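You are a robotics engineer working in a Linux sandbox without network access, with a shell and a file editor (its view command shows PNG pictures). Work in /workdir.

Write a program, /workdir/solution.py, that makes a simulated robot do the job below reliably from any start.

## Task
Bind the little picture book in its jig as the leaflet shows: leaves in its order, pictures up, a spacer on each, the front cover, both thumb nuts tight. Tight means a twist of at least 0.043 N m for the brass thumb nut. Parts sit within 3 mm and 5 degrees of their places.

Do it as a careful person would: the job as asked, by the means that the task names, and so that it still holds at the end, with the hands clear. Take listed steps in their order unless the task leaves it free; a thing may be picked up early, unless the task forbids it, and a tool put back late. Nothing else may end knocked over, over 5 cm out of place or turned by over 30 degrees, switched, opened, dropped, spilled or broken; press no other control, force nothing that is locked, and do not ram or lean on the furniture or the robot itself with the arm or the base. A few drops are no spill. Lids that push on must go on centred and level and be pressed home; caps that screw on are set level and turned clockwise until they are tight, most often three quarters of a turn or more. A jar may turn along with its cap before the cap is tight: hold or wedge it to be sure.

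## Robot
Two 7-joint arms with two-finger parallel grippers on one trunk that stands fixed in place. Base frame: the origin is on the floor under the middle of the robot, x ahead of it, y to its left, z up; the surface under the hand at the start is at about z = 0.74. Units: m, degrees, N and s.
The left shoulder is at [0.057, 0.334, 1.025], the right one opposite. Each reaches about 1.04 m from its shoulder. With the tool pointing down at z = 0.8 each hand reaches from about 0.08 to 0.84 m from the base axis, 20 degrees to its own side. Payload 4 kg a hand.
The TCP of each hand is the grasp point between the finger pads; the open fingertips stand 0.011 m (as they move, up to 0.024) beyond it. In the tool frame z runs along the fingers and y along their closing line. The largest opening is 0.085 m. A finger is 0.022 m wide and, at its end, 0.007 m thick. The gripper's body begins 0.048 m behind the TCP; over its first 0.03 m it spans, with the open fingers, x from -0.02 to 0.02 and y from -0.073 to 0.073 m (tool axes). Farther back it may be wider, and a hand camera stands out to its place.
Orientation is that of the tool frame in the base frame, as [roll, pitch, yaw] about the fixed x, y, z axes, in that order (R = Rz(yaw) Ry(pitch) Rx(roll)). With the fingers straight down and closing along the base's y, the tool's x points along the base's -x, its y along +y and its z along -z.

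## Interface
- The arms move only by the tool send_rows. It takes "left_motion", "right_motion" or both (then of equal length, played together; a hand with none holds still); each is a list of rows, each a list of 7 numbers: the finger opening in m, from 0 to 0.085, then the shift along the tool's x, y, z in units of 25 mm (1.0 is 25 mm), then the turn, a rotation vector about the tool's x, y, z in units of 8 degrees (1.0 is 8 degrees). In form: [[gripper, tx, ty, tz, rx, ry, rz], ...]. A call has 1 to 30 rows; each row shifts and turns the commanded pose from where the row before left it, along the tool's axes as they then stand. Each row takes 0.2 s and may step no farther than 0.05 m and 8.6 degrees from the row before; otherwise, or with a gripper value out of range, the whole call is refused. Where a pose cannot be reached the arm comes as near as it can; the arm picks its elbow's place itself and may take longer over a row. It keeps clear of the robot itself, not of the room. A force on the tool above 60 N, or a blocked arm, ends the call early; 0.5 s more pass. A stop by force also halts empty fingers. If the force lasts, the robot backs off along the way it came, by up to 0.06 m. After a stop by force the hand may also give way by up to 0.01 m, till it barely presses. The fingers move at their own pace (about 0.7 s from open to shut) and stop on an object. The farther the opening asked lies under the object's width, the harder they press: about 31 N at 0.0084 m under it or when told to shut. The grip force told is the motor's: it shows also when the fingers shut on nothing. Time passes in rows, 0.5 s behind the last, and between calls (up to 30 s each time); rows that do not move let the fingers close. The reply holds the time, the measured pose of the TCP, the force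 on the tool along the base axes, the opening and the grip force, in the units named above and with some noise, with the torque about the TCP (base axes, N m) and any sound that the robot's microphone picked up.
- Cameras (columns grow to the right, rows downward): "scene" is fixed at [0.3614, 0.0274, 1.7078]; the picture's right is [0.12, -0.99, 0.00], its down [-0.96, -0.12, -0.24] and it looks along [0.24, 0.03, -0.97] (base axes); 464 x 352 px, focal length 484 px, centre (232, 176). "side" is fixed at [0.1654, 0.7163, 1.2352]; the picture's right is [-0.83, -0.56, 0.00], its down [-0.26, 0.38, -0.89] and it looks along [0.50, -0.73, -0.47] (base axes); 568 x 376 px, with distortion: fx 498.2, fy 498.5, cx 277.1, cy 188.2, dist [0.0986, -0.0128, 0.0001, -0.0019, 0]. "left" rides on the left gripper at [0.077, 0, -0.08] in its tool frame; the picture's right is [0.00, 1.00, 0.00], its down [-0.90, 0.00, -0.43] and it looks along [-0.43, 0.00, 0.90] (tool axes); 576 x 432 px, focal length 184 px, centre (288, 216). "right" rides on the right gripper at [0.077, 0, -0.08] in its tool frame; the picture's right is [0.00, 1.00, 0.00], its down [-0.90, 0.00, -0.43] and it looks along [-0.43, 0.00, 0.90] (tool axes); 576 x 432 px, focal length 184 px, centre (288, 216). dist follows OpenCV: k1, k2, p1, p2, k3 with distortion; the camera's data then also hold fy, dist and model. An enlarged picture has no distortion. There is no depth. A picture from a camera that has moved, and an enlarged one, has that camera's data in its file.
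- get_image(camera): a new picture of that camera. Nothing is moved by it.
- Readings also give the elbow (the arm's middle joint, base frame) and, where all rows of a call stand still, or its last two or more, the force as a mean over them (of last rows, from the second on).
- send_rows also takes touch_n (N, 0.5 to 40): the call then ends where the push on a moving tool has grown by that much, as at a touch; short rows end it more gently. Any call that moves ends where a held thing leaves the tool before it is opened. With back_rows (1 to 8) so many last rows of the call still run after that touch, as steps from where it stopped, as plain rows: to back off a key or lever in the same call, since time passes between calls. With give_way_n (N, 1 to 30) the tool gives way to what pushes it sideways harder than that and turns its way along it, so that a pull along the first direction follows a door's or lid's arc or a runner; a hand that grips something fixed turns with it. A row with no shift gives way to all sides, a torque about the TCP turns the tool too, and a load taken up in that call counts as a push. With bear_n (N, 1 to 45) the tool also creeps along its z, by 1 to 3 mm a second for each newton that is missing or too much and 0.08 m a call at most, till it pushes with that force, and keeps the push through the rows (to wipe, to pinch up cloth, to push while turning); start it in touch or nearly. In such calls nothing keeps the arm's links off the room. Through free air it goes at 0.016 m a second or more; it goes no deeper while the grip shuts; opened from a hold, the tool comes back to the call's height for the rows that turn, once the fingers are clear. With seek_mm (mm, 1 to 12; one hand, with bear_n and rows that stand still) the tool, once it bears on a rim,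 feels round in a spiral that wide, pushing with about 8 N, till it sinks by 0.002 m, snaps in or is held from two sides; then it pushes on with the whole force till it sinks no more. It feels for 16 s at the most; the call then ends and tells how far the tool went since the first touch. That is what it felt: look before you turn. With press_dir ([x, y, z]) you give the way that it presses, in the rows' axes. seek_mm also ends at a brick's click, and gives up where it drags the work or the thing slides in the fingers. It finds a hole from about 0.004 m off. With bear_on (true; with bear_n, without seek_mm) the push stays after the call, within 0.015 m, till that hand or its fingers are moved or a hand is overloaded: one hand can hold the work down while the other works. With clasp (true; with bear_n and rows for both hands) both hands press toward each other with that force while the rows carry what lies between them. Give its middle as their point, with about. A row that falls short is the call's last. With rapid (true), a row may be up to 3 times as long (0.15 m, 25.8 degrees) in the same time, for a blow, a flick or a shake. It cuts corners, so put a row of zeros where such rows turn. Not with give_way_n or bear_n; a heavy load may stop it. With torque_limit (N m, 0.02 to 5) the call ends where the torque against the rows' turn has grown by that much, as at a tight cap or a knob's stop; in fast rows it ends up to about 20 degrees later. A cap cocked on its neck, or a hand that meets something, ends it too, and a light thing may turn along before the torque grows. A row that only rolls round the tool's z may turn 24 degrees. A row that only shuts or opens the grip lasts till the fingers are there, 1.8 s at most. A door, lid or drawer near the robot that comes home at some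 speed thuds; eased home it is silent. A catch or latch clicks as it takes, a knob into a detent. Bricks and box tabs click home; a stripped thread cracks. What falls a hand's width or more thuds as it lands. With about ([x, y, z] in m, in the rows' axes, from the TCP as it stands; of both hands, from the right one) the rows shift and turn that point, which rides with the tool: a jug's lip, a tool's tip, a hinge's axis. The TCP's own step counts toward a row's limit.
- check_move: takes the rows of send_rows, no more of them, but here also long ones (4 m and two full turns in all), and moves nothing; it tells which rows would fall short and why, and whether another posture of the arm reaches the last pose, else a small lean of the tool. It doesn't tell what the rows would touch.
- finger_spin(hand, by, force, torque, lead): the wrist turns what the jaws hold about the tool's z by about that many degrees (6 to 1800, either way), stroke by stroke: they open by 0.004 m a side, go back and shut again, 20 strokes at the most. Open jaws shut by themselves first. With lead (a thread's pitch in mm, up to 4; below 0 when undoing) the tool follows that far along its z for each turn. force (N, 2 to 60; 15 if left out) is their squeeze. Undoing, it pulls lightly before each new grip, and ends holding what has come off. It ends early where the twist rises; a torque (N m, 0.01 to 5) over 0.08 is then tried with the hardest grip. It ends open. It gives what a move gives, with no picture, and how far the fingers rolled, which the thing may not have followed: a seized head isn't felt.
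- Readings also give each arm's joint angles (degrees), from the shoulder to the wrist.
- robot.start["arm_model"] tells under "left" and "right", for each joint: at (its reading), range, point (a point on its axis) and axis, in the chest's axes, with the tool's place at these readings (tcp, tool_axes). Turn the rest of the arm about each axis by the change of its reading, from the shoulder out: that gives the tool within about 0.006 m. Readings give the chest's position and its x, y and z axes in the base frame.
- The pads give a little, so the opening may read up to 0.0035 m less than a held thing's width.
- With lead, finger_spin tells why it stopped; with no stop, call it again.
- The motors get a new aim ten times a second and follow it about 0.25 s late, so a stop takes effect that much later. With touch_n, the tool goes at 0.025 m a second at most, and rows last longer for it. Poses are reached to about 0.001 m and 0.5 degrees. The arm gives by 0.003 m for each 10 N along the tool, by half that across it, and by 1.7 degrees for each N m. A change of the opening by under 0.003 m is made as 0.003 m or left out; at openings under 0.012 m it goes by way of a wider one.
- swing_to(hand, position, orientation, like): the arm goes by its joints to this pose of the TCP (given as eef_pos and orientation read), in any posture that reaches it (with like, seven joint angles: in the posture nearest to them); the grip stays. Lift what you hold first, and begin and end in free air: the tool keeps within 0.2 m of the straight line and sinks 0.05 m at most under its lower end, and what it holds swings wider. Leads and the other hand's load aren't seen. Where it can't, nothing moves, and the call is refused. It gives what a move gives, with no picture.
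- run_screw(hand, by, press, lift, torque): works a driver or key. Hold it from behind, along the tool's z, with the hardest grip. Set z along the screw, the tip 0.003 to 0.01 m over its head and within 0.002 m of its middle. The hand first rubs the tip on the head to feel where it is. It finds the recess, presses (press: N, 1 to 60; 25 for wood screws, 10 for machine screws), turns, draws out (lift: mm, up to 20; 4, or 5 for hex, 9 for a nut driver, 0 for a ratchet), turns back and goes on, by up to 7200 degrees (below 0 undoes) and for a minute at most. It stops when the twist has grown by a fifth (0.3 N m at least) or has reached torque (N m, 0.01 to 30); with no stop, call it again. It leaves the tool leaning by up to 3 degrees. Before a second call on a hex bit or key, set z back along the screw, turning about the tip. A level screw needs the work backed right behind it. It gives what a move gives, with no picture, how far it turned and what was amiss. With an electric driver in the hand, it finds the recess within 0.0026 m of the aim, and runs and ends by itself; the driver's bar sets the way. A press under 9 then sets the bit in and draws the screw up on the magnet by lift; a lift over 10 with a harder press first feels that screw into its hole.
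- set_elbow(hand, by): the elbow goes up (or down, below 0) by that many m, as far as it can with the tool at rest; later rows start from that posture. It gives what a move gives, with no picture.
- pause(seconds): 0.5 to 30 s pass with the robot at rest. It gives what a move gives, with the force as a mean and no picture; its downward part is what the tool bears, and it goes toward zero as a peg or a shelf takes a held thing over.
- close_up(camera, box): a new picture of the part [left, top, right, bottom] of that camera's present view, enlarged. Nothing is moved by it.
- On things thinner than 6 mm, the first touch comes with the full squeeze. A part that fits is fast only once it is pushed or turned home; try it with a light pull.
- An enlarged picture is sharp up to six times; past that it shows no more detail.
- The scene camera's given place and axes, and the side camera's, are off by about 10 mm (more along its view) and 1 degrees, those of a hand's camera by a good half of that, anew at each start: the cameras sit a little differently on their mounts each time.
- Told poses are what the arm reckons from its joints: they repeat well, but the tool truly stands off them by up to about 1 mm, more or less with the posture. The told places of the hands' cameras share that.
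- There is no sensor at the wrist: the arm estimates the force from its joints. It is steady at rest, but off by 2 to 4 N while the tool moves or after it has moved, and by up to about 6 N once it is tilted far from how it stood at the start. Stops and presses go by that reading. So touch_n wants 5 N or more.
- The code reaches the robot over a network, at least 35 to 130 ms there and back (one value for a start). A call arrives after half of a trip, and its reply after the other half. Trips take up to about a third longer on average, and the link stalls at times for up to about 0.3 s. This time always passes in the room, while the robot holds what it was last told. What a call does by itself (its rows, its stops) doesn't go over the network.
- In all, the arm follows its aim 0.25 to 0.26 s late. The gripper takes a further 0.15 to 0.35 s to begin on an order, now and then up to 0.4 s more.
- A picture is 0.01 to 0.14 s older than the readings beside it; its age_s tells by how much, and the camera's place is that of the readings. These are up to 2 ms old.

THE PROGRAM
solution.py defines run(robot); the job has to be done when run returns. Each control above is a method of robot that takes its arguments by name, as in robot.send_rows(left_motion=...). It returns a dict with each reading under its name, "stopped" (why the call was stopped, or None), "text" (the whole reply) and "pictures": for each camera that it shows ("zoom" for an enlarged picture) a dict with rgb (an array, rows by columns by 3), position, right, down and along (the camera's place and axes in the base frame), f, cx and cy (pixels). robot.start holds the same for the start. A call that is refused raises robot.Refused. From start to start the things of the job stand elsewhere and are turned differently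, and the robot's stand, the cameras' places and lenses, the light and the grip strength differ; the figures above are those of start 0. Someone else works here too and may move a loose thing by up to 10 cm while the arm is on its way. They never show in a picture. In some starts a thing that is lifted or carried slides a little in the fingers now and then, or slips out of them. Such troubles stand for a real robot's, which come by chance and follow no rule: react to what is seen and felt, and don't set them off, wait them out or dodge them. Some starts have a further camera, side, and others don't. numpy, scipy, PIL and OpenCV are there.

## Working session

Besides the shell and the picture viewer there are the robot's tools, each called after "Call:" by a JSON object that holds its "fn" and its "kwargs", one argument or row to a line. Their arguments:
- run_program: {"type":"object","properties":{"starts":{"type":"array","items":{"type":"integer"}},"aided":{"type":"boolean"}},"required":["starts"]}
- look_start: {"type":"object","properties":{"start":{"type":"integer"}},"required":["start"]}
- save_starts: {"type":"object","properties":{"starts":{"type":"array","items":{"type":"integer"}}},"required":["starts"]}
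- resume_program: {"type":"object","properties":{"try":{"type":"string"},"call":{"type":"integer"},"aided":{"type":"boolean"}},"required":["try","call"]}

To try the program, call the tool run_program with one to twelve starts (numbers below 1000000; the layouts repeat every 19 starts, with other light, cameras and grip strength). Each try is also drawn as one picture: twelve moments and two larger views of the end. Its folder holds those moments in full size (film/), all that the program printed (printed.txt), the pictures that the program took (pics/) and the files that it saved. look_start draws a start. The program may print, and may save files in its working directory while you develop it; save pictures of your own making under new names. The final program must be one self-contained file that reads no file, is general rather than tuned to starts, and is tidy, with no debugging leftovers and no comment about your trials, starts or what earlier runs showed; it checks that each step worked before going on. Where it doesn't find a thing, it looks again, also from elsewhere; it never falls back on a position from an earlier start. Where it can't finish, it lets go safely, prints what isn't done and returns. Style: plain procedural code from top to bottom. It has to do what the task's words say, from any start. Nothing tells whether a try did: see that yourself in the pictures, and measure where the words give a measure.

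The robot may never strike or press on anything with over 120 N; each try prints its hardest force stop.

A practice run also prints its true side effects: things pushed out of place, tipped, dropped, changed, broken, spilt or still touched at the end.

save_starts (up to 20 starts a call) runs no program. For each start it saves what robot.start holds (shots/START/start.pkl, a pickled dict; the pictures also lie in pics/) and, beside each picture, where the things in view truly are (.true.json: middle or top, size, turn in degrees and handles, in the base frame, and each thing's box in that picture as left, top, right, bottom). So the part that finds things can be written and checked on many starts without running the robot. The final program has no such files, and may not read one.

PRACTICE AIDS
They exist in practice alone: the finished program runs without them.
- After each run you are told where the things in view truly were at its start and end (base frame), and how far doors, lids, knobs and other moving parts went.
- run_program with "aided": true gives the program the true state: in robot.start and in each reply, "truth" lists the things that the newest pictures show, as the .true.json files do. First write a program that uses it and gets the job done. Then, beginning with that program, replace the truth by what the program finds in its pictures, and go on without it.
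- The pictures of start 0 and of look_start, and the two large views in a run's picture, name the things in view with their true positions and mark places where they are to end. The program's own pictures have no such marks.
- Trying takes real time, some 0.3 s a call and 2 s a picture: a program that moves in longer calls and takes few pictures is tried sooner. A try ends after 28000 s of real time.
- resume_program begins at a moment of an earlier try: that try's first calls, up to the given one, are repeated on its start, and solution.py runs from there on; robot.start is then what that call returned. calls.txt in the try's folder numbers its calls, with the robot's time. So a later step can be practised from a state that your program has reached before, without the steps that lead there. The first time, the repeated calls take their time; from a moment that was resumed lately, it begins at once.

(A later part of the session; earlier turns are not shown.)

View /tmp/a.png

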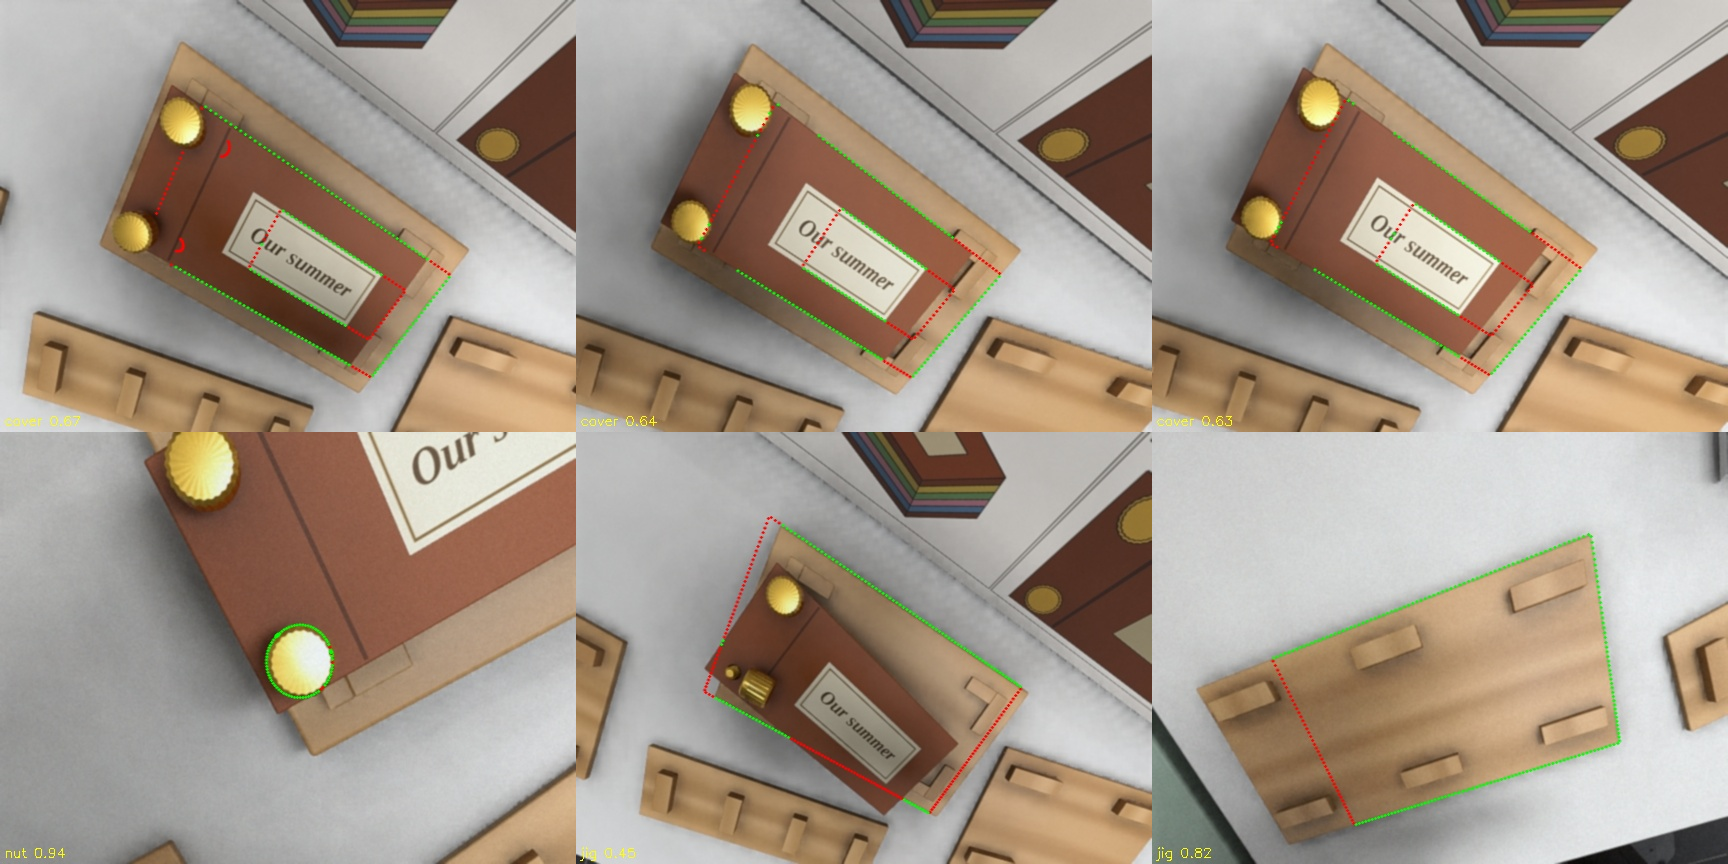

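```bash
cd /workdir && grep -E "PRINT|STEP|RESEAT|SETTLE|COVERDIFF|fit_top" runs/047_start162/log.txt | cut -c1-170 | tail -75; grep -h "fit_top" runs/046_*/log.txt | awk '{print $5,$7}' | sort | uniq -c | sort -k2,2 -k3,3n | awk '{printf "%s:%s x%s  ",$2,$3,$1}'
```

```text
 477.3 #462 RESEAT (5.7 -0.1 20.4|-0.1 -1.2 -0.0)
 498.2 #479 fit166 fit_top cover q 0.97 n 224 (708.6 -17.1 778.3|-0.1 0.4 89.9) d (-1.0 0.9 -0.8|-0.1 0.4 0.3) jig: (-1.0 0.9 17.2|-0.1 0.4 0.3)
 848.4 #650 STEP 20.0
 853.4 #656 fit175 fit_top cover q 0.97 n 232 (708.8 -16.5 778.6|-0.1 0.5 89.8) d (-0.6 -0.1 -0.4|-0.1 0.5 -0.2) jig: (-0.6 -0.1 17.6|-0.1 0.5 -0.2)
 856.4 #659 PRINT Setback: the thumb nut is not where it was
 873.1 #672 fit178 fit_top cover q 0.96 n 229 (708.6 -16.7 778.4|-0.2 0.4 89.7) d (-0.7 0.0 -0.7|-0.2 0.4 -0.3) jig: (-0.7 0.0 17.3|-0.2 0.4 -0.3)
 933.3 #735 fit209 fit_top cover q 0.95 n 225 (708.8 -16.9 778.5|-0.2 0.4 89.7) d (-1.1 0.0 -0.5|-0.2 0.4 -0.3) jig: (-1.1 0.0 17.5|-0.2 0.4 -0.3)
 953.6 #756 COVERDIFF 217 0.12
 961.1 #767 COVERDIFF 221 0.63
 967.4 #772 PRINT Setback: the book came along with the thumb nut
 984.2 #783 fit223 fit_top cover q 0.64 n 152 (708.2 -21.7 782.5|-1.6 -1.7 91.8) d (-1.3 0.1 3.5|-1.6 -1.7 0.6) jig: (-1.3 0.1 21.5|-1.6 -1.7 0.6)
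 984.2 #783 RESEAT (-1.3 0.1 21.5|-1.6 -1.7 0.6)
1005.0 #800 fit225 fit_top cover q 0.65 n 152 (707.6 -20.3 782.7|-2.1 -1.4 91.6) d (0.2 0.5 3.9|-2.1 -1.4 0.4) jig: (0.2 0.5 21.9|-2.1 -1.4 0.4)
1005.0 #800 RESEAT (0.2 0.5 21.9|-2.1 -1.4 0.4)
1027.6 #817 fit227 fit_top cover q 0.68 n 166 (707.4 -21.8 781.7|-0.3 -1.7 91.5) d (-1.2 1.0 2.6|-0.3 -1.7 0.3) jig: (-1.2 1.0 20.6|-0.3 -1.7 0.3)
1027.6 #817 RESEAT (-1.2 1.0 20.6|-0.3 -1.7 0.3)
1050.7 #834 fit229 fit_top cover q 0.63 n 151 (707.7 -22.3 782.2|-0.9 -2.0 91.4) d (-1.7 0.7 3.3|-0.9 -2.0 0.2) jig: (-1.7 0.7 21.3|-0.9 -2.0 0.2)
1050.7 #834 RESEAT (-1.7 0.7 21.3|-0.9 -2.0 0.2)
1071.6 #851 fit231 fit_top cover q 0.64 n 149 (707.5 -21.5 782.5|-1.8 -1.5 91.7) d (-1.1 0.8 3.1|-1.8 -1.5 0.4) jig: (-1.1 0.8 21.1|-1.8 -1.5 0.4)
1071.6 #851 RESEAT (-1.1 0.8 21.1|-1.8 -1.5 0.4)
1092.9 #868 fit233 fit_top cover q 0.66 n 162 (707.2 -21.6 781.8|-0.2 -1.5 91.4) d (-1.0 1.1 2.8|-0.2 -1.5 0.2) jig: (-1.0 1.1 20.8|-0.2 -1.5 0.2)
1092.9 #868 RESEAT (-1.0 1.1 20.8|-0.2 -1.5 0.2)
1114.0 #885 fit235 fit_top cover q 0.63 n 150 (708.1 -21.4 782.3|-1.0 -1.9 91.3) d (-0.8 -0.2 3.2|-1.0 -1.9 0.1) jig: (-0.8 -0.2 21.2|-1.0 -1.9 0.1)
1114.0 #885 RESEAT (-0.8 -0.2 21.2|-1.0 -1.9 0.1)
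1130.5 #897 PRINT Setback: the book does not lie flat in the jig with the front cover on top
1147.0 #908 fit237 fit_top cover q 0.64 n 152 (708.1 -22.1 782.6|-1.8 -1.7 91.3) d (-1.5 -0.0 3.6|-1.8 -1.7 0.0) jig: (-1.5 -0.0 21.6|-1.8 -1.7 0.0)
1147.0 #908 RESEAT (-1.5 -0.0 21.6|-1.8 -1.7 0.0)
1167.5 #925 fit239 fit_top cover q 0.63 n 147 (707.3 -22.5 782.3|-2.1 -1.0 91.5) d (-1.8 0.8 3.3|-2.1 -1.0 0.3) jig: (-1.8 0.8 21.3|-2.1 -1.0 0.3)
1167.5 #925 RESEAT (-1.8 0.8 21.3|-2.1 -1.0 0.3)
1189.2 #943 fit241 fit_top cover q 0.60 n 148 (706.5 -21.4 781.6|0.5 -1.2 90.9) d (-0.7 1.5 2.8|0.5 -1.2 -0.3) jig: (-0.7 1.5 20.8|0.5 -1.2 -0.3)
1189.2 #943 RESEAT (-0.7 1.5 20.8|0.5 -1.2 -0.3)
1212.2 #961 fit243 fit_top cover q 0.64 n 152 (709.3 -21.6 782.6|-1.5 -1.8 90.9) d (-1.2 -1.4 3.3|-1.5 -1.8 -0.4) jig: (-1.2 -1.4 21.3|-1.5 -1.8 -0.4)
1212.2 #961 RESEAT (-1.2 -1.4 21.3|-1.5 -1.8 -0.4)
1234.0 #979 fit245 fit_top cover q 0.62 n 143 (707.0 -21.5 782.6|-2.1 -1.3 91.4) d (-0.9 0.8 3.3|-2.1 -1.3 0.1) jig: (-0.9 0.8 21.3|-2.1 -1.3 0.1)
1234.0 #979 RESEAT (-0.9 0.8 21.3|-2.1 -1.3 0.1)
1256.7 #996 fit247 fit_top cover q 0.63 n 153 (706.7 -22.1 782.1|0.1 -2.1 91.3) d (-1.2 0.9 3.2|0.1 -2.1 0.0) jig: (-1.2 0.9 21.2|0.1 -2.1 0.0)
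1256.7 #996 RESEAT (-1.2 0.9 21.2|0.1 -2.1 0.0)
1278.5 #1014 fit249 fit_top cover q 0.65 n 154 (708.3 -21.6 783.2|-1.5 -2.3 91.1) d (-1.3 -0.4 4.0|-1.5 -2.3 -0.2) jig: (-1.3 -0.4 22.0|-1.5 -2.3 -0.2)
1278.5 #1014 RESEAT (-1.3 -0.4 22.0|-1.5 -2.3 -0.2)
1295.2 #1025 PRINT Setback: the book does not lie flat in the jig with the front cover on top
1310.4 #1036 fit251 fit_top cover q 0.63 n 146 (706.9 -21.3 783.0|-2.1 -1.7 91.9) d (-0.9 0.8 3.8|-2.1 -1.7 0.5) jig: (-0.9 0.8 21.8|-2.1 -1.7 0.5)
1310.4 #1036 RESEAT (-0.9 0.8 21.8|-2.1 -1.7 0.5)
1332.5 #1054 fit253 fit_top cover q 0.63 n 147 (707.1 -22.0 783.0|-2.1 -1.7 91.6) d (-1.2 0.6 3.9|-2.1 -1.7 0.3) jig: (-1.2 0.6 21.9|-2.1 -1.7 0.3)
1332.5 #1054 RESEAT (-1.2 0.6 21.9|-2.1 -1.7 0.3)
1354.7 #1071 fit255 fit_top cover q 0.66 n 161 (706.7 -22.0 782.0|-0.4 -2.0 91.7) d (-1.4 1.0 2.8|-0.4 -2.0 0.4) jig: (-1.4 1.0 20.8|-0.4 -2.0 0.4)
1354.7 #1071 RESEAT (-1.4 1.0 20.8|-0.4 -2.0 0.4)
1377.0 #1088 fit257 fit_top cover q 0.65 n 154 (707.1 -22.1 782.4|-1.1 -1.7 91.6) d (-1.5 0.7 3.3|-1.1 -1.7 0.3) jig: (-1.5 0.7 21.3|-1.1 -1.7 0.3)
1377.0 #1088 RESEAT (-1.5 0.7 21.3|-1.1 -1.7 0.3)
1398.1 #1105 fit259 fit_top cover q 0.63 n 146 (707.0 -21.1 782.8|-2.0 -1.6 91.6) d (-0.5 0.6 3.7|-2.0 -1.6 0.3) jig: (-0.5 0.6 21.7|-2.0 -1.6 0.3)
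1398.1 #1105 RESEAT (-0.5 0.6 21.7|-2.0 -1.6 0.3)
1419.2 #1122 fit261 fit_top cover q 0.67 n 163 (706.9 -21.8 781.7|-0.2 -1.6 91.6) d (-1.0 0.9 2.7|-0.2 -1.6 0.3) jig: (-1.0 0.9 20.7|-0.2 -1.6 0.3)
1419.2 #1122 RESEAT (-1.0 0.9 20.7|-0.2 -1.6 0.3)
1440.7 #1139 fit263 fit_top cover q 0.65 n 154 (707.7 -21.1 782.8|-1.2 -2.1 91.4) d (-0.5 0.0 3.6|-1.2 -2.1 0.1) jig: (-0.5 0.0 21.6|-1.2 -2.1 0.1)
1440.7 #1139 RESEAT (-0.5 0.0 21.6|-1.2 -2.1 0.1)
1457.8 #1151 PRINT Setback: the book does not lie flat in the jig with the front cover on top
1474.4 #1162 fit265 fit_top cover q 0.64 n 148 (706.7 -21.3 783.0|-1.7 -1.7 91.1) d (-1.0 0.8 3.8|-1.7 -1.7 -0.2) jig: (-1.0 0.8 21.8|-1.7 -1.7 -0.2)
1474.4 #1162 RESEAT (-1.0 0.8 21.8|-1.7 -1.7 -0.2)
1496.2 #1180 fit267 fit_top cover q 0.62 n 142 (706.5 -21.2 783.1|-3.4 -0.7 91.0) d (-0.4 1.0 4.0|-3.4 -0.7 -0.4) jig: (-0.4 1.0 22.0|-3.4 -0.7 -0.4)
1496.2 #1180 RESEAT (-0.4 1.0 22.0|-3.4 -0.7 -0.4)
1517.9 #1198 fit269 fit_top cover q 0.66 n 161 (706.5 -21.7 781.6|0.6 -1.3 90.9) d (-0.8 0.3 2.5|0.6 -1.3 -0.4) jig: (-0.8 0.3 20.5|0.6 -1.3 -0.4)
1517.9 #1198 RESEAT (-0.8 0.3 20.5|0.6 -1.3 -0.4)
1539.7 #1216 fit271 fit_top cover q 0.64 n 152 (707.4 -21.2 782.8|-1.2 0.1 91.4) d (-0.4 -0.7 3.6|-1.2 0.1 0.1) jig: (-0.4 -0.7 21.6|-1.2 0.1 0.1)
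1539.7 #1216 RESEAT (-0.4 -0.7 21.6|-1.2 0.1 0.1)
1560.8 #1233 fit273 fit_top cover q 0.63 n 145 (705.4 -21.2 783.6|-1.9 -0.2 91.4) d (-0.4 1.3 4.3|-1.9 -0.2 0.2) jig: (-0.4 1.3 22.3|-1.9 -0.2 0.2)
1560.8 #1233 RESEAT (-0.4 1.3 22.3|-1.9 -0.2 0.2)
1582.7 #1250 fit275 fit_top cover q 0.63 n 155 (705.6 -21.2 782.0|-0.2 -1.3 91.6) d (-0.6 1.2 2.7|-0.2 -1.3 0.3) jig: (-0.6 1.2 20.7|-0.2 -1.3 0.3)
1582.7 #1250 RESEAT (-0.6 1.2 20.7|-0.2 -1.3 0.3)
1606.3 #1268 fit277 fit_top cover q 0.91 n 224 (707.1 -13.9 781.7|-0.9 -1.0 91.5) d (6.7 -0.2 2.6|-0.9 -1.0 0.2) jig: (6.7 -0.2 20.6|-0.9 -1.0 0.2)
1606.3 #1268 RESEAT (6.7 -0.2 20.6|-0.9 -1.0 0.2)
1623.2 #1279 PRINT Setback: the book does not lie flat in the jig with the front cover on top
1638.9 #1290 fit279 fit_top cover q 0.94 n 223 (706.4 -20.8 781.8|0.1 -1.5 91.2) d (-0.1 0.4 2.9|0.1 -1.5 -0.0) jig: (-0.1 0.4 20.9|0.1 -1.5 -0.0)
1638.9 #1290 RESEAT (-0.1 0.4 20.9|0.1 -1.5 -0.0)
1661.8 #1308 fit281 fit_top cover q 1.00 n 239 (707.6 -21.7 778.4|-0.0 0.3 91.1) d (-1.1 -0.9 -0.7|-0.0 0.3 -0.2) jig: (-1.1 -0.9 17.3|-0.0 0.3 -0.2)
1904.7 #1357 fit288 fit_top cover q 0.99 n 235 (707.4 -20.9 778.9|-0.1 0.2 91.2) d (-0.1 -0.6 -0.6|-0.1 0.2 -0.1) jig: (-0.1 -0.6 17.4|-0.1 0.2 -0.1)
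1904.7 #1357 PRINT The book is bound and both thumb nuts are tight.
cover:0.00 x4  cover:0.17 x1  cover:0.39 x1  cover:0.44 x1  cover:0.49 x1  cover:0.50 x2  cover:0.51 x1  cover:0.52 x1  cover:0.54 x2  cover:0.55 x1  cover:0.56 x2  cover:0.57 x4  cover:0.58 x1  cover:0.60 x2  cover:0.62 x2  cover:0.66 x2  cover:0.67 x1  cover:0.68 x1  cover:0.70 x1  cover:0.71 x1  cover:0.72 x1  cover:0.73 x1  cover:0.74 x1  cover:0.81 x2  cover:0.83 x1  cover:0.85 x1  cover:0.87 x2  cover:0.90 x1  cover:0.92 x1  cover:0.93 x1  cover:0.94 x2  cover:0.95 x1  cover:0.96 x2  cover:0.97 x4  cover:0.98 x5  cover:0.99 x8  cover:1.00 x30  green:1.00 x2  yellow:0.00 x2  yellow:1.00 x2  
```

```bash
cd /workdir && for r in runs/047_*; do echo "== $r"; grep -E "HANG|SETTLE|COVERDIFF|RESEAT|PRINT|COAX|TAKE fetch" $r/log.txt | awk '{k=$3; if(k=="COVERDIFF") k=k":"$5; if(k=="SETTLE") k=k":"$4; if(k=="PRINT") k=$4" "$5" "$6" "$7" "$8; if(k=="TAKE") k="FETCH:"$5; printf "%s %s | ",$2,k}' | cut -c1-1500; echo; done
```

```text
== runs/047_start138
#163 HANG | #213 HANG | #283 HANG | #307 HANG | #336 SETTLE:spacer | #375 HANG | #412 COVERDIFF:0.12 | #422 COVERDIFF:0.49 | #427 Setback: the book came along | #438 RESEAT | #531 COVERDIFF:0.16 | #541 COVERDIFF:0.63 | #546 Setback: the book came along | #557 RESEAT | #574 RESEAT | #645 The book is bound and | 

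== runs/047_start139
#160 HANG | #247 HANG | #275 HANG | #305 HANG | #329 HANG | #353 HANG | #369 RESEAT | #407 COVERDIFF:0.12 | #417 COVERDIFF:0.76 | #421 Setback: the book came along | #432 RESEAT | #449 RESEAT | #466 RESEAT | #553 COVERDIFF:0.04 | #563 COVERDIFF:0.56 | #567 Setback: the book came along | #578 RESEAT | #645 The book is bound and | 

== runs/047_start144
#164 HANG | #192 HANG | #262 HANG | #330 HANG | #361 COVERDIFF:0.17 | #371 COVERDIFF:0.75 | #376 Setback: the book came along | #402 RESEAT | #419 RESEAT | #437 RESEAT | #534 COVERDIFF:0.02 | #544 COVERDIFF:0.55 | #548 Setback: the book came along | #559 RESEAT | #626 The book is bound and | 

== runs/047_start145
#139 HANG | #167 HANG | #191 HANG | #215 HANG | #240 SETTLE:spacer | #344 HANG | #368 HANG | #391 SETTLE:cover | #416 SETTLE:cover | #454 COVERDIFF:0.10 | #465 COVERDIFF:0.52 | #471 Setback: the book came along | #482 RESEAT | #499 RESEAT | #586 COVERDIFF:0.19 | #596 COVERDIFF:0.71 | #602 Setback: the book came along | #613 RESEAT | #631 RESEAT | #649 RESEAT | #667 RESEAT | #734 The book is bound and | 

== runs/047_start147
#145 HANG | #173 HANG | #199 HANG | #225 HANG | #259 FETCH:spacer | #263 Setback: the fingers missed the | #299 HANG | #345 HANG | #373 SETTLE:yellow | #412 HANG | #438 HANG | #469 COVERDIFF:0.11 | #481 COVERDIFF:0.65 | #486 Setback: the book came along | #497 RESEAT | #514 RESEAT | #531 RESEAT | #548 RESEAT | #640 COVERDIFF:0.13 | #652 COVERDIFF:0.62 | #658 Setback: the book came along | #669 RESEAT | #687 RESEAT | #705 RESEAT | #722 RESEAT | #739 RESEAT | #816 FETCH:nut | #823 Setback: the right hand was | #887 Setback: the book does not | #941 Setback: the book does not | #995 Setback: the book does not | #1049 Setback: the book does not | #1103 Setback: the book does not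 | #1157 Setback: the book does not | #1211 Setback: the book does not | #1265 Setback: the book does not | #1319 Setback: the book does not | #1373 Setback: the book does not | #1427 Setback: the book does not | #1481 Setback: the book does not | #1535 Setback: the book does not | #1589 Setback: the book does not | #1593 Not finished: the thumb nuts | 

== runs/047_start149
#168 HANG | #194 HANG | #220 HANG | #244 HANG | #270 SETTLE:green | #388 HANG | #411 SETTLE:cover | #447 RESEAT | #486 COVERDIFF:0.09 | #497 COVERDIFF:0.60 | #503 Setback: the book came along | #514 RESEAT | #531 RESEAT | #624 COVERDIFF:0.12 | #635 COVERDIFF:0.57 | #640 Setback: the book came along | #651 RESEAT | #669 RESEAT | #739 The book is bound and | 

== runs/047_start162
#142 HANG | #176 HANG | #200 HANG | #254 HANG | #280 HANG | #311 HANG | #348 SETTLE:yellow | #380 HANG | #404 HANG | #435 COVERDIFF:0.10 | #446 COVERDIFF:0.58 | #451 Setback: the book came along | #462 RESEAT | #659 Setback: the thumb nut is | #699 FETCH:nut | #756 COVERDIFF:0.12 | #767 COVERDIFF:0.63 | #772 Setback: the book came along | #783 RESEAT | #800 RESEAT | #817 RESEAT | #834 RESEAT | #851 RESEAT | #868 RESEAT | #885 RESEAT | #897 Setback: the book does not | #908 RESEAT | #925 RESEAT | #943 RESEAT | #961 RESEAT | #979 RESEAT | #996 RESEAT | #1014 RESEAT | #1025 Setback: the book does not | #1036 RESEAT | #1054 RESEAT | #1071 RESEAT | #1088 RESEAT | #1105 RESEAT | #1122 RESEAT | #1139 RESEAT | #1151 Setback: the book does not | #1162 RESEAT | #1180 RESEAT | #1198 RESEAT | #1216 RESEAT | #1233 RESEAT | #1250 RESEAT | #1268 RESEAT | #1279 Setback: the book does not | #1290 RESEAT | #1357 The book is bound and | 

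== runs/047_start167
#182 HANG | #290 HANG | #338 HANG | #369 COVERDIFF:0.13 | #380 COVERDIFF:0.42 | #385 Setback: the book came along | #397 RESEAT | #415 RESEAT | #630 COVERDIFF:0.03 | #640 COVERDIFF:0.56 | #645 Setback: the book came along | #656 RESEAT | #673 RESEAT | #691 RESEAT | #709 RESEAT | #727 RESEAT | #922 The book is bound and | 
```

```bash
cd /workdir && grep "fit_top" runs/04[3-6]_*/log.txt | awk '{for(i=1;i<=NF;i++) if($i=="q") q=$(i+1); if(q<0.9) print}' | cut -c1-190 | sed 's/ d (.*jig:/ jig:/' | head -70
```

```text
runs/044_start134/log.txt: 803.4 #550 fit180 fit_top cover q 0.38 n 89 (608.9 137.2 782.0|-0.2 -0.2 90.3) jig: (-0.8 0.7 20.4|-0.2 -0.2 0.0)
runs/044_start134/log.txt: 834.2 #572 fit185 fit_top cover q 0.00 n 14 (609.3 138.0 779.8|0.0 0.0 90.2) jig: (-0.0 0.0 18.0|0.0 0.0 0.0)
runs/044_start134/log.txt: 900.4 #638 fit237 fit_top cover q 0.00 n 14 (609.3 138.1 779.9|0.0 0.0 90.1) jig: (0.0 0.0 18.0|0.0 0.0 -0.0)
runs/044_start134/log.txt: 968.5 #705 fit289 fit_top cover q 0.00 n 0 (609.3 137.9 779.9|0.0 0.0 90.1) jig: (0.0 -0.0 18.0|0.0 0.0 -0.0)
runs/044_start134/log.txt:1035.3 #772 fit341 fit_top cover q 0.00 n 14 (609.1 138.1 779.9|0.0 0.0 90.1) jig: (0.0 0.0 18.0|0.0 0.0 0.0)
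runs/044_start134/log.txt:1101.0 #838 fit393 fit_top cover q 0.00 n 0 (609.2 138.0 780.1|0.0 0.0 90.1) jig: (0.0 0.0 18.0|0.0 0.0 0.0)
runs/044_start134/log.txt:1164.1 #903 fit445 fit_top cover q 0.00 n 14 (609.4 138.1 780.2|0.0 0.0 90.1) jig: (0.0 -0.0 18.0|0.0 0.0 0.0)
runs/044_start134/log.txt:1228.2 #970 fit497 fit_top cover q 0.00 n 0 (609.2 138.3 780.0|0.0 0.0 90.1) jig: (0.0 0.0 18.0|0.0 0.0 0.0)
runs/044_start134/log.txt:1291.8 #1037 fit549 fit_top cover q 0.00 n 14 (609.3 137.9 780.2|0.0 0.0 90.1) jig: (0.0 0.0 18.0|0.0 0.0 0.0)
runs/044_start134/log.txt:1356.8 #1103 fit601 fit_top cover q 0.00 n 14 (609.2 138.1 780.0|0.0 0.0 90.2) jig: (0.0 -0.0 18.0|0.0 0.0 0.0)
runs/044_start134/log.txt:1420.3 #1169 fit653 fit_top cover q 0.00 n 14 (609.3 138.0 780.1|0.0 0.0 90.1) jig: (0.0 0.0 18.0|0.0 0.0 0.0)
runs/044_start134/log.txt:1483.8 #1234 fit705 fit_top cover q 0.00 n 0 (609.3 138.1 780.2|0.0 0.0 90.2) jig: (0.0 0.0 18.0|0.0 0.0 -0.0)
runs/044_start134/log.txt:1550.0 #1299 fit757 fit_top cover q 0.00 n 14 (609.3 138.0 779.9|0.0 0.0 90.1) jig: (0.0 0.0 18.0|0.0 0.0 -0.0)
runs/044_start134/log.txt:1615.1 #1366 fit815 fit_top cover q 0.00 n 14 (609.3 138.1 779.9|0.0 0.0 90.2) jig: (0.0 0.0 18.0|0.0 0.0 0.0)
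runs/044_start134/log.txt:1680.3 #1433 fit873 fit_top cover q 0.00 n 0 (609.2 138.0 780.1|0.0 0.0 90.1) jig: (-0.0 0.0 18.0|0.0 0.0 -0.0)
runs/044_start134/log.txt:1745.2 #1498 fit925 fit_top cover q 0.00 n 0 (609.3 138.0 780.2|0.0 0.0 90.1) jig: (0.0 0.0 18.0|0.0 0.0 -0.0)
runs/045_start134/log.txt: 832.9 #8 fit002 fit_top cover q 0.00 n 0 (609.2 138.0 779.8|0.0 0.0 90.1) jig: (0.0 0.0 18.0|0.0 0.0 -0.0)
runs/046_start138/log.txt: 367.9 #366 fit134 fit_top cover q 0.66 n 70 (610.0 38.6 779.1|0.1 0.1 89.9) jig: (1.3 -0.6 17.6|0.1 0.1 -0.3)
runs/046_start138/log.txt: 369.1 #368 fit135 fit_top cover q 0.85 n 90 (610.3 38.6 778.9|0.3 0.4 89.8) jig: (1.3 -0.9 17.5|0.3 0.4 -0.4)
runs/046_start138/log.txt: 661.5 #453 fit152 fit_top cover q 0.71 n 74 (610.6 39.5 779.1|0.5 0.6 90.6) jig: (2.6 -1.3 17.6|0.5 0.6 0.5)
runs/046_start138/log.txt: 662.7 #455 fit153 fit_top cover q 0.81 n 85 (610.7 39.5 779.5|0.4 0.3 90.7) jig: (2.6 -1.4 17.9|0.4 0.3 0.5)
runs/046_start139/log.txt: 404.3 #379 fit140 fit_top yellow q 0.00 n 0 (609.6 87.5 774.7|0.0 0.0 89.9) jig: (0.0 0.0 13.5|0.0 0.0 0.0)
runs/046_start139/log.txt: 511.1 #492 fit171 fit_top yellow q 0.00 n 0 (609.7 87.4 774.7|0.0 0.0 89.8) jig: (-0.0 0.0 13.5|0.0 0.0 -0.0)
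runs/046_start139/log.txt: 834.1 #621 fit206 fit_top cover q 0.87 n 214 (609.8 87.1 779.5|0.5 -0.6 91.1) jig: (-0.7 0.1 18.1|0.5 -0.6 1.2)
runs/046_start140/log.txt: 401.6 #368 fit138 fit_top cover q 0.60 n 63 (610.4 -10.6 779.2|0.4 0.3 90.1) jig: (2.3 -0.0 17.5|0.4 0.3 0.1)
runs/046_start140/log.txt: 402.9 #370 fit139 fit_top cover q 0.56 n 59 (610.1 -10.8 782.8|0.6 -1.0 90.0) jig: (2.1 0.2 21.1|0.6 -1.0 -0.1)
runs/046_start140/log.txt: 604.3 #584 fit739 fit_top cover q 0.00 n 0 (610.2 -13.3 779.6|0.0 0.0 90.1) jig: (0.0 0.0 18.0|0.0 0.0 0.0)
runs/046_start140/log.txt: 605.7 #586 fit740 fit_top cover q 0.00 n 0 (610.2 -13.3 779.6|0.0 0.0 90.1) jig: (0.0 0.0 18.0|0.0 0.0 0.0)
runs/046_start140/log.txt:1174.7 #920 fit1316 fit_top cover q 0.73 n 76 (610.3 -9.5 781.0|0.7 0.6 91.2) jig: (3.5 -0.5 19.3|0.7 0.6 1.2)
runs/046_start140/log.txt:1176.0 #922 fit1317 fit_top cover q 0.74 n 78 (610.2 -9.4 781.7|0.7 0.3 91.2) jig: (3.6 -0.5 20.0|0.7 0.3 1.1)
runs/046_start141/log.txt: 380.7 #353 fit133 fit_top cover q 0.68 n 72 (609.6 39.7 778.5|0.5 0.9 89.6) jig: (2.8 0.1 17.4|0.5 0.9 -0.3)
runs/046_start141/log.txt: 382.2 #355 fit134 fit_top cover q 0.72 n 76 (609.5 39.6 779.0|0.9 0.9 89.6) jig: (2.7 0.2 17.9|0.9 0.9 -0.3)
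runs/046_start141/log.txt: 679.0 #439 fit151 fit_top cover q 0.81 n 85 (609.6 38.7 780.4|0.2 -0.2 90.2) jig: (1.7 -0.1 19.0|0.2 -0.2 0.3)
runs/046_start141/log.txt: 680.3 #441 fit152 fit_top cover q 0.83 n 87 (609.5 38.9 780.5|-0.1 -0.4 90.1) jig: (1.9 -0.0 19.1|-0.1 -0.4 0.3)
runs/046_start142/log.txt: 361.9 #354 fit144 fit_top cover q 0.57 n 60 (610.1 39.3 778.8|0.8 0.6 89.7) jig: (2.0 -0.0 17.5|0.8 0.6 -0.2)
runs/046_start142/log.txt: 363.2 #356 fit145 fit_top cover q 0.62 n 65 (610.1 39.1 779.6|0.9 -0.2 89.7) jig: (1.8 0.0 18.3|0.9 -0.2 -0.2)
runs/046_start145/log.txt: 403.3 #405 fit149 fit_top cover q 0.57 n 60 (660.8 -59.4 779.4|0.6 0.1 89.4) jig: (2.7 -0.2 17.4|0.6 0.1 -0.4)
runs/046_start145/log.txt: 404.6 #407 fit150 fit_top cover q 0.52 n 55 (660.7 -59.6 782.7|0.8 -2.3 89.4) jig: (2.5 -0.1 20.6|0.8 -2.3 -0.5)
runs/046_start145/log.txt: 543.8 #544 fit265 fit_top cover q 0.51 n 54 (660.8 -61.1 779.4|0.6 -0.2 89.4) jig: (1.0 0.0 17.4|0.6 -0.2 -0.4)
runs/046_start145/log.txt: 545.0 #546 fit266 fit_top cover q 0.60 n 64 (660.8 -61.1 779.8|0.5 -0.1 89.4) jig: (1.0 0.1 17.8|0.5 -0.1 -0.5)
runs/046_start145/log.txt: 805.5 #624 fit283 fit_top cover q 0.50 n 53 (660.7 -59.6 783.7|-0.0 -0.4 90.2) jig: (2.8 -0.1 21.6|-0.0 -0.4 0.6)
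runs/046_start145/log.txt: 806.7 #626 fit284 fit_top cover q 0.57 n 60 (660.6 -59.5 784.0|-0.3 -0.6 90.3) jig: (2.9 0.0 21.9|-0.3 -0.6 0.6)
runs/046_start146/log.txt: 429.5 #424 fit177 fit_top cover q 0.00 n 0 (610.8 87.0 779.6|0.0 0.0 90.2) jig: (0.0 -0.0 18.0|0.0 0.0 0.0)
runs/046_start146/log.txt: 430.7 #426 fit178 fit_top cover q 0.87 n 158 (611.1 86.6 779.4|-0.7 0.5 90.7) jig: (-0.5 -0.3 17.8|-0.7 0.5 0.5)
runs/046_start147/log.txt: 377.2 #363 fit138 fit_top cover q 0.49 n 51 (609.7 36.1 779.5|0.0 0.2 90.0) jig: (-0.4 0.4 17.9|0.0 0.2 0.1)
runs/046_start147/log.txt: 378.5 #365 fit139 fit_top cover q 0.57 n 60 (609.9 36.0 779.5|-0.1 -0.0 90.1) jig: (-0.5 0.2 17.9|-0.1 -0.0 0.2)
runs/046_start147/log.txt: 671.8 #449 fit156 fit_top cover q 0.58 n 61 (609.6 35.6 779.9|-0.7 -0.2 90.2) jig: (-0.8 0.7 17.8|-0.7 -0.2 0.3)
runs/046_start147/log.txt: 673.0 #451 fit157 fit_top cover q 0.55 n 58 (609.6 35.6 779.6|-0.6 -0.3 90.1) jig: (-0.7 0.6 17.5|-0.6 -0.3 0.3)
runs/046_start149/log.txt: 371.4 #350 fit127 fit_top cover q 0.56 n 59 (609.5 39.8 778.8|0.3 -0.5 89.9) jig: (2.9 0.3 17.1|0.3 -0.5 -0.1)
runs/046_start149/log.txt: 372.7 #352 fit128 fit_top cover q 0.66 n 70 (609.5 39.9 779.0|0.4 -0.1 89.9) jig: (3.0 0.3 17.3|0.4 -0.1 -0.2)
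runs/046_start149/log.txt: 666.5 #436 fit145 fit_top cover q 0.54 n 57 (610.2 40.3 779.6|-0.1 0.5 89.8) jig: (3.5 -0.5 18.1|-0.1 0.5 -0.2)
runs/046_start149/log.txt: 667.8 #438 fit146 fit_top cover q 0.62 n 65 (610.2 40.2 780.2|0.3 0.4 89.8) jig: (3.4 -0.5 18.6|0.3 0.4 -0.3)
runs/046_start162/log.txt: 404.2 #372 fit133 fit_top cover q 0.39 n 42 (709.8 -13.0 778.7|-0.8 1.9 90.4) jig: (0.2 0.1 17.5|-0.8 1.9 0.6)
runs/046_start162/log.txt: 405.5 #374 fit134 fit_top cover q 0.44 n 47 (709.7 -13.0 779.0|-1.0 2.2 90.5) jig: (0.2 0.2 17.8|-1.0 2.2 0.6)
runs/046_start162/log.txt: 775.1 #576 fit153 fit_top cover q 0.67 n 70 (708.4 -13.9 778.7|0.1 0.3 89.7) jig: (-0.5 0.2 17.9|0.1 0.3 -0.7)
runs/046_start162/log.txt: 776.4 #578 fit154 fit_top cover q 0.70 n 74 (708.5 -13.9 778.4|0.0 0.3 89.8) jig: (-0.4 0.1 17.6|0.0 0.3 -0.7)
runs/046_start167/log.txt: 511.9 #434 fit151 fit_top cover q 0.17 n 18 (758.8 -10.8 780.8|0.2 0.1 90.6) jig: (0.4 1.0 18.3|0.2 0.1 0.5)
runs/046_start167/log.txt: 513.2 #436 fit152 fit_top cover q 0.00 n 0 (758.8 -10.8 780.8|0.2 0.1 90.6) jig: (0.4 1.0 18.3|0.2 0.1 0.5)
runs/046_start167/log.txt: 902.2 #638 fit171 fit_top cover q 0.50 n 54 (757.6 -12.8 780.0|0.5 -0.0 90.7) jig: (0.2 -1.1 17.6|0.5 -0.0 -0.6)
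runs/046_start167/log.txt: 903.6 #640 fit172 fit_top cover q 0.54 n 58 (757.7 -12.7 779.9|0.5 0.1 90.7) jig: (0.3 -1.2 17.6|0.5 0.1 -0.6)
```

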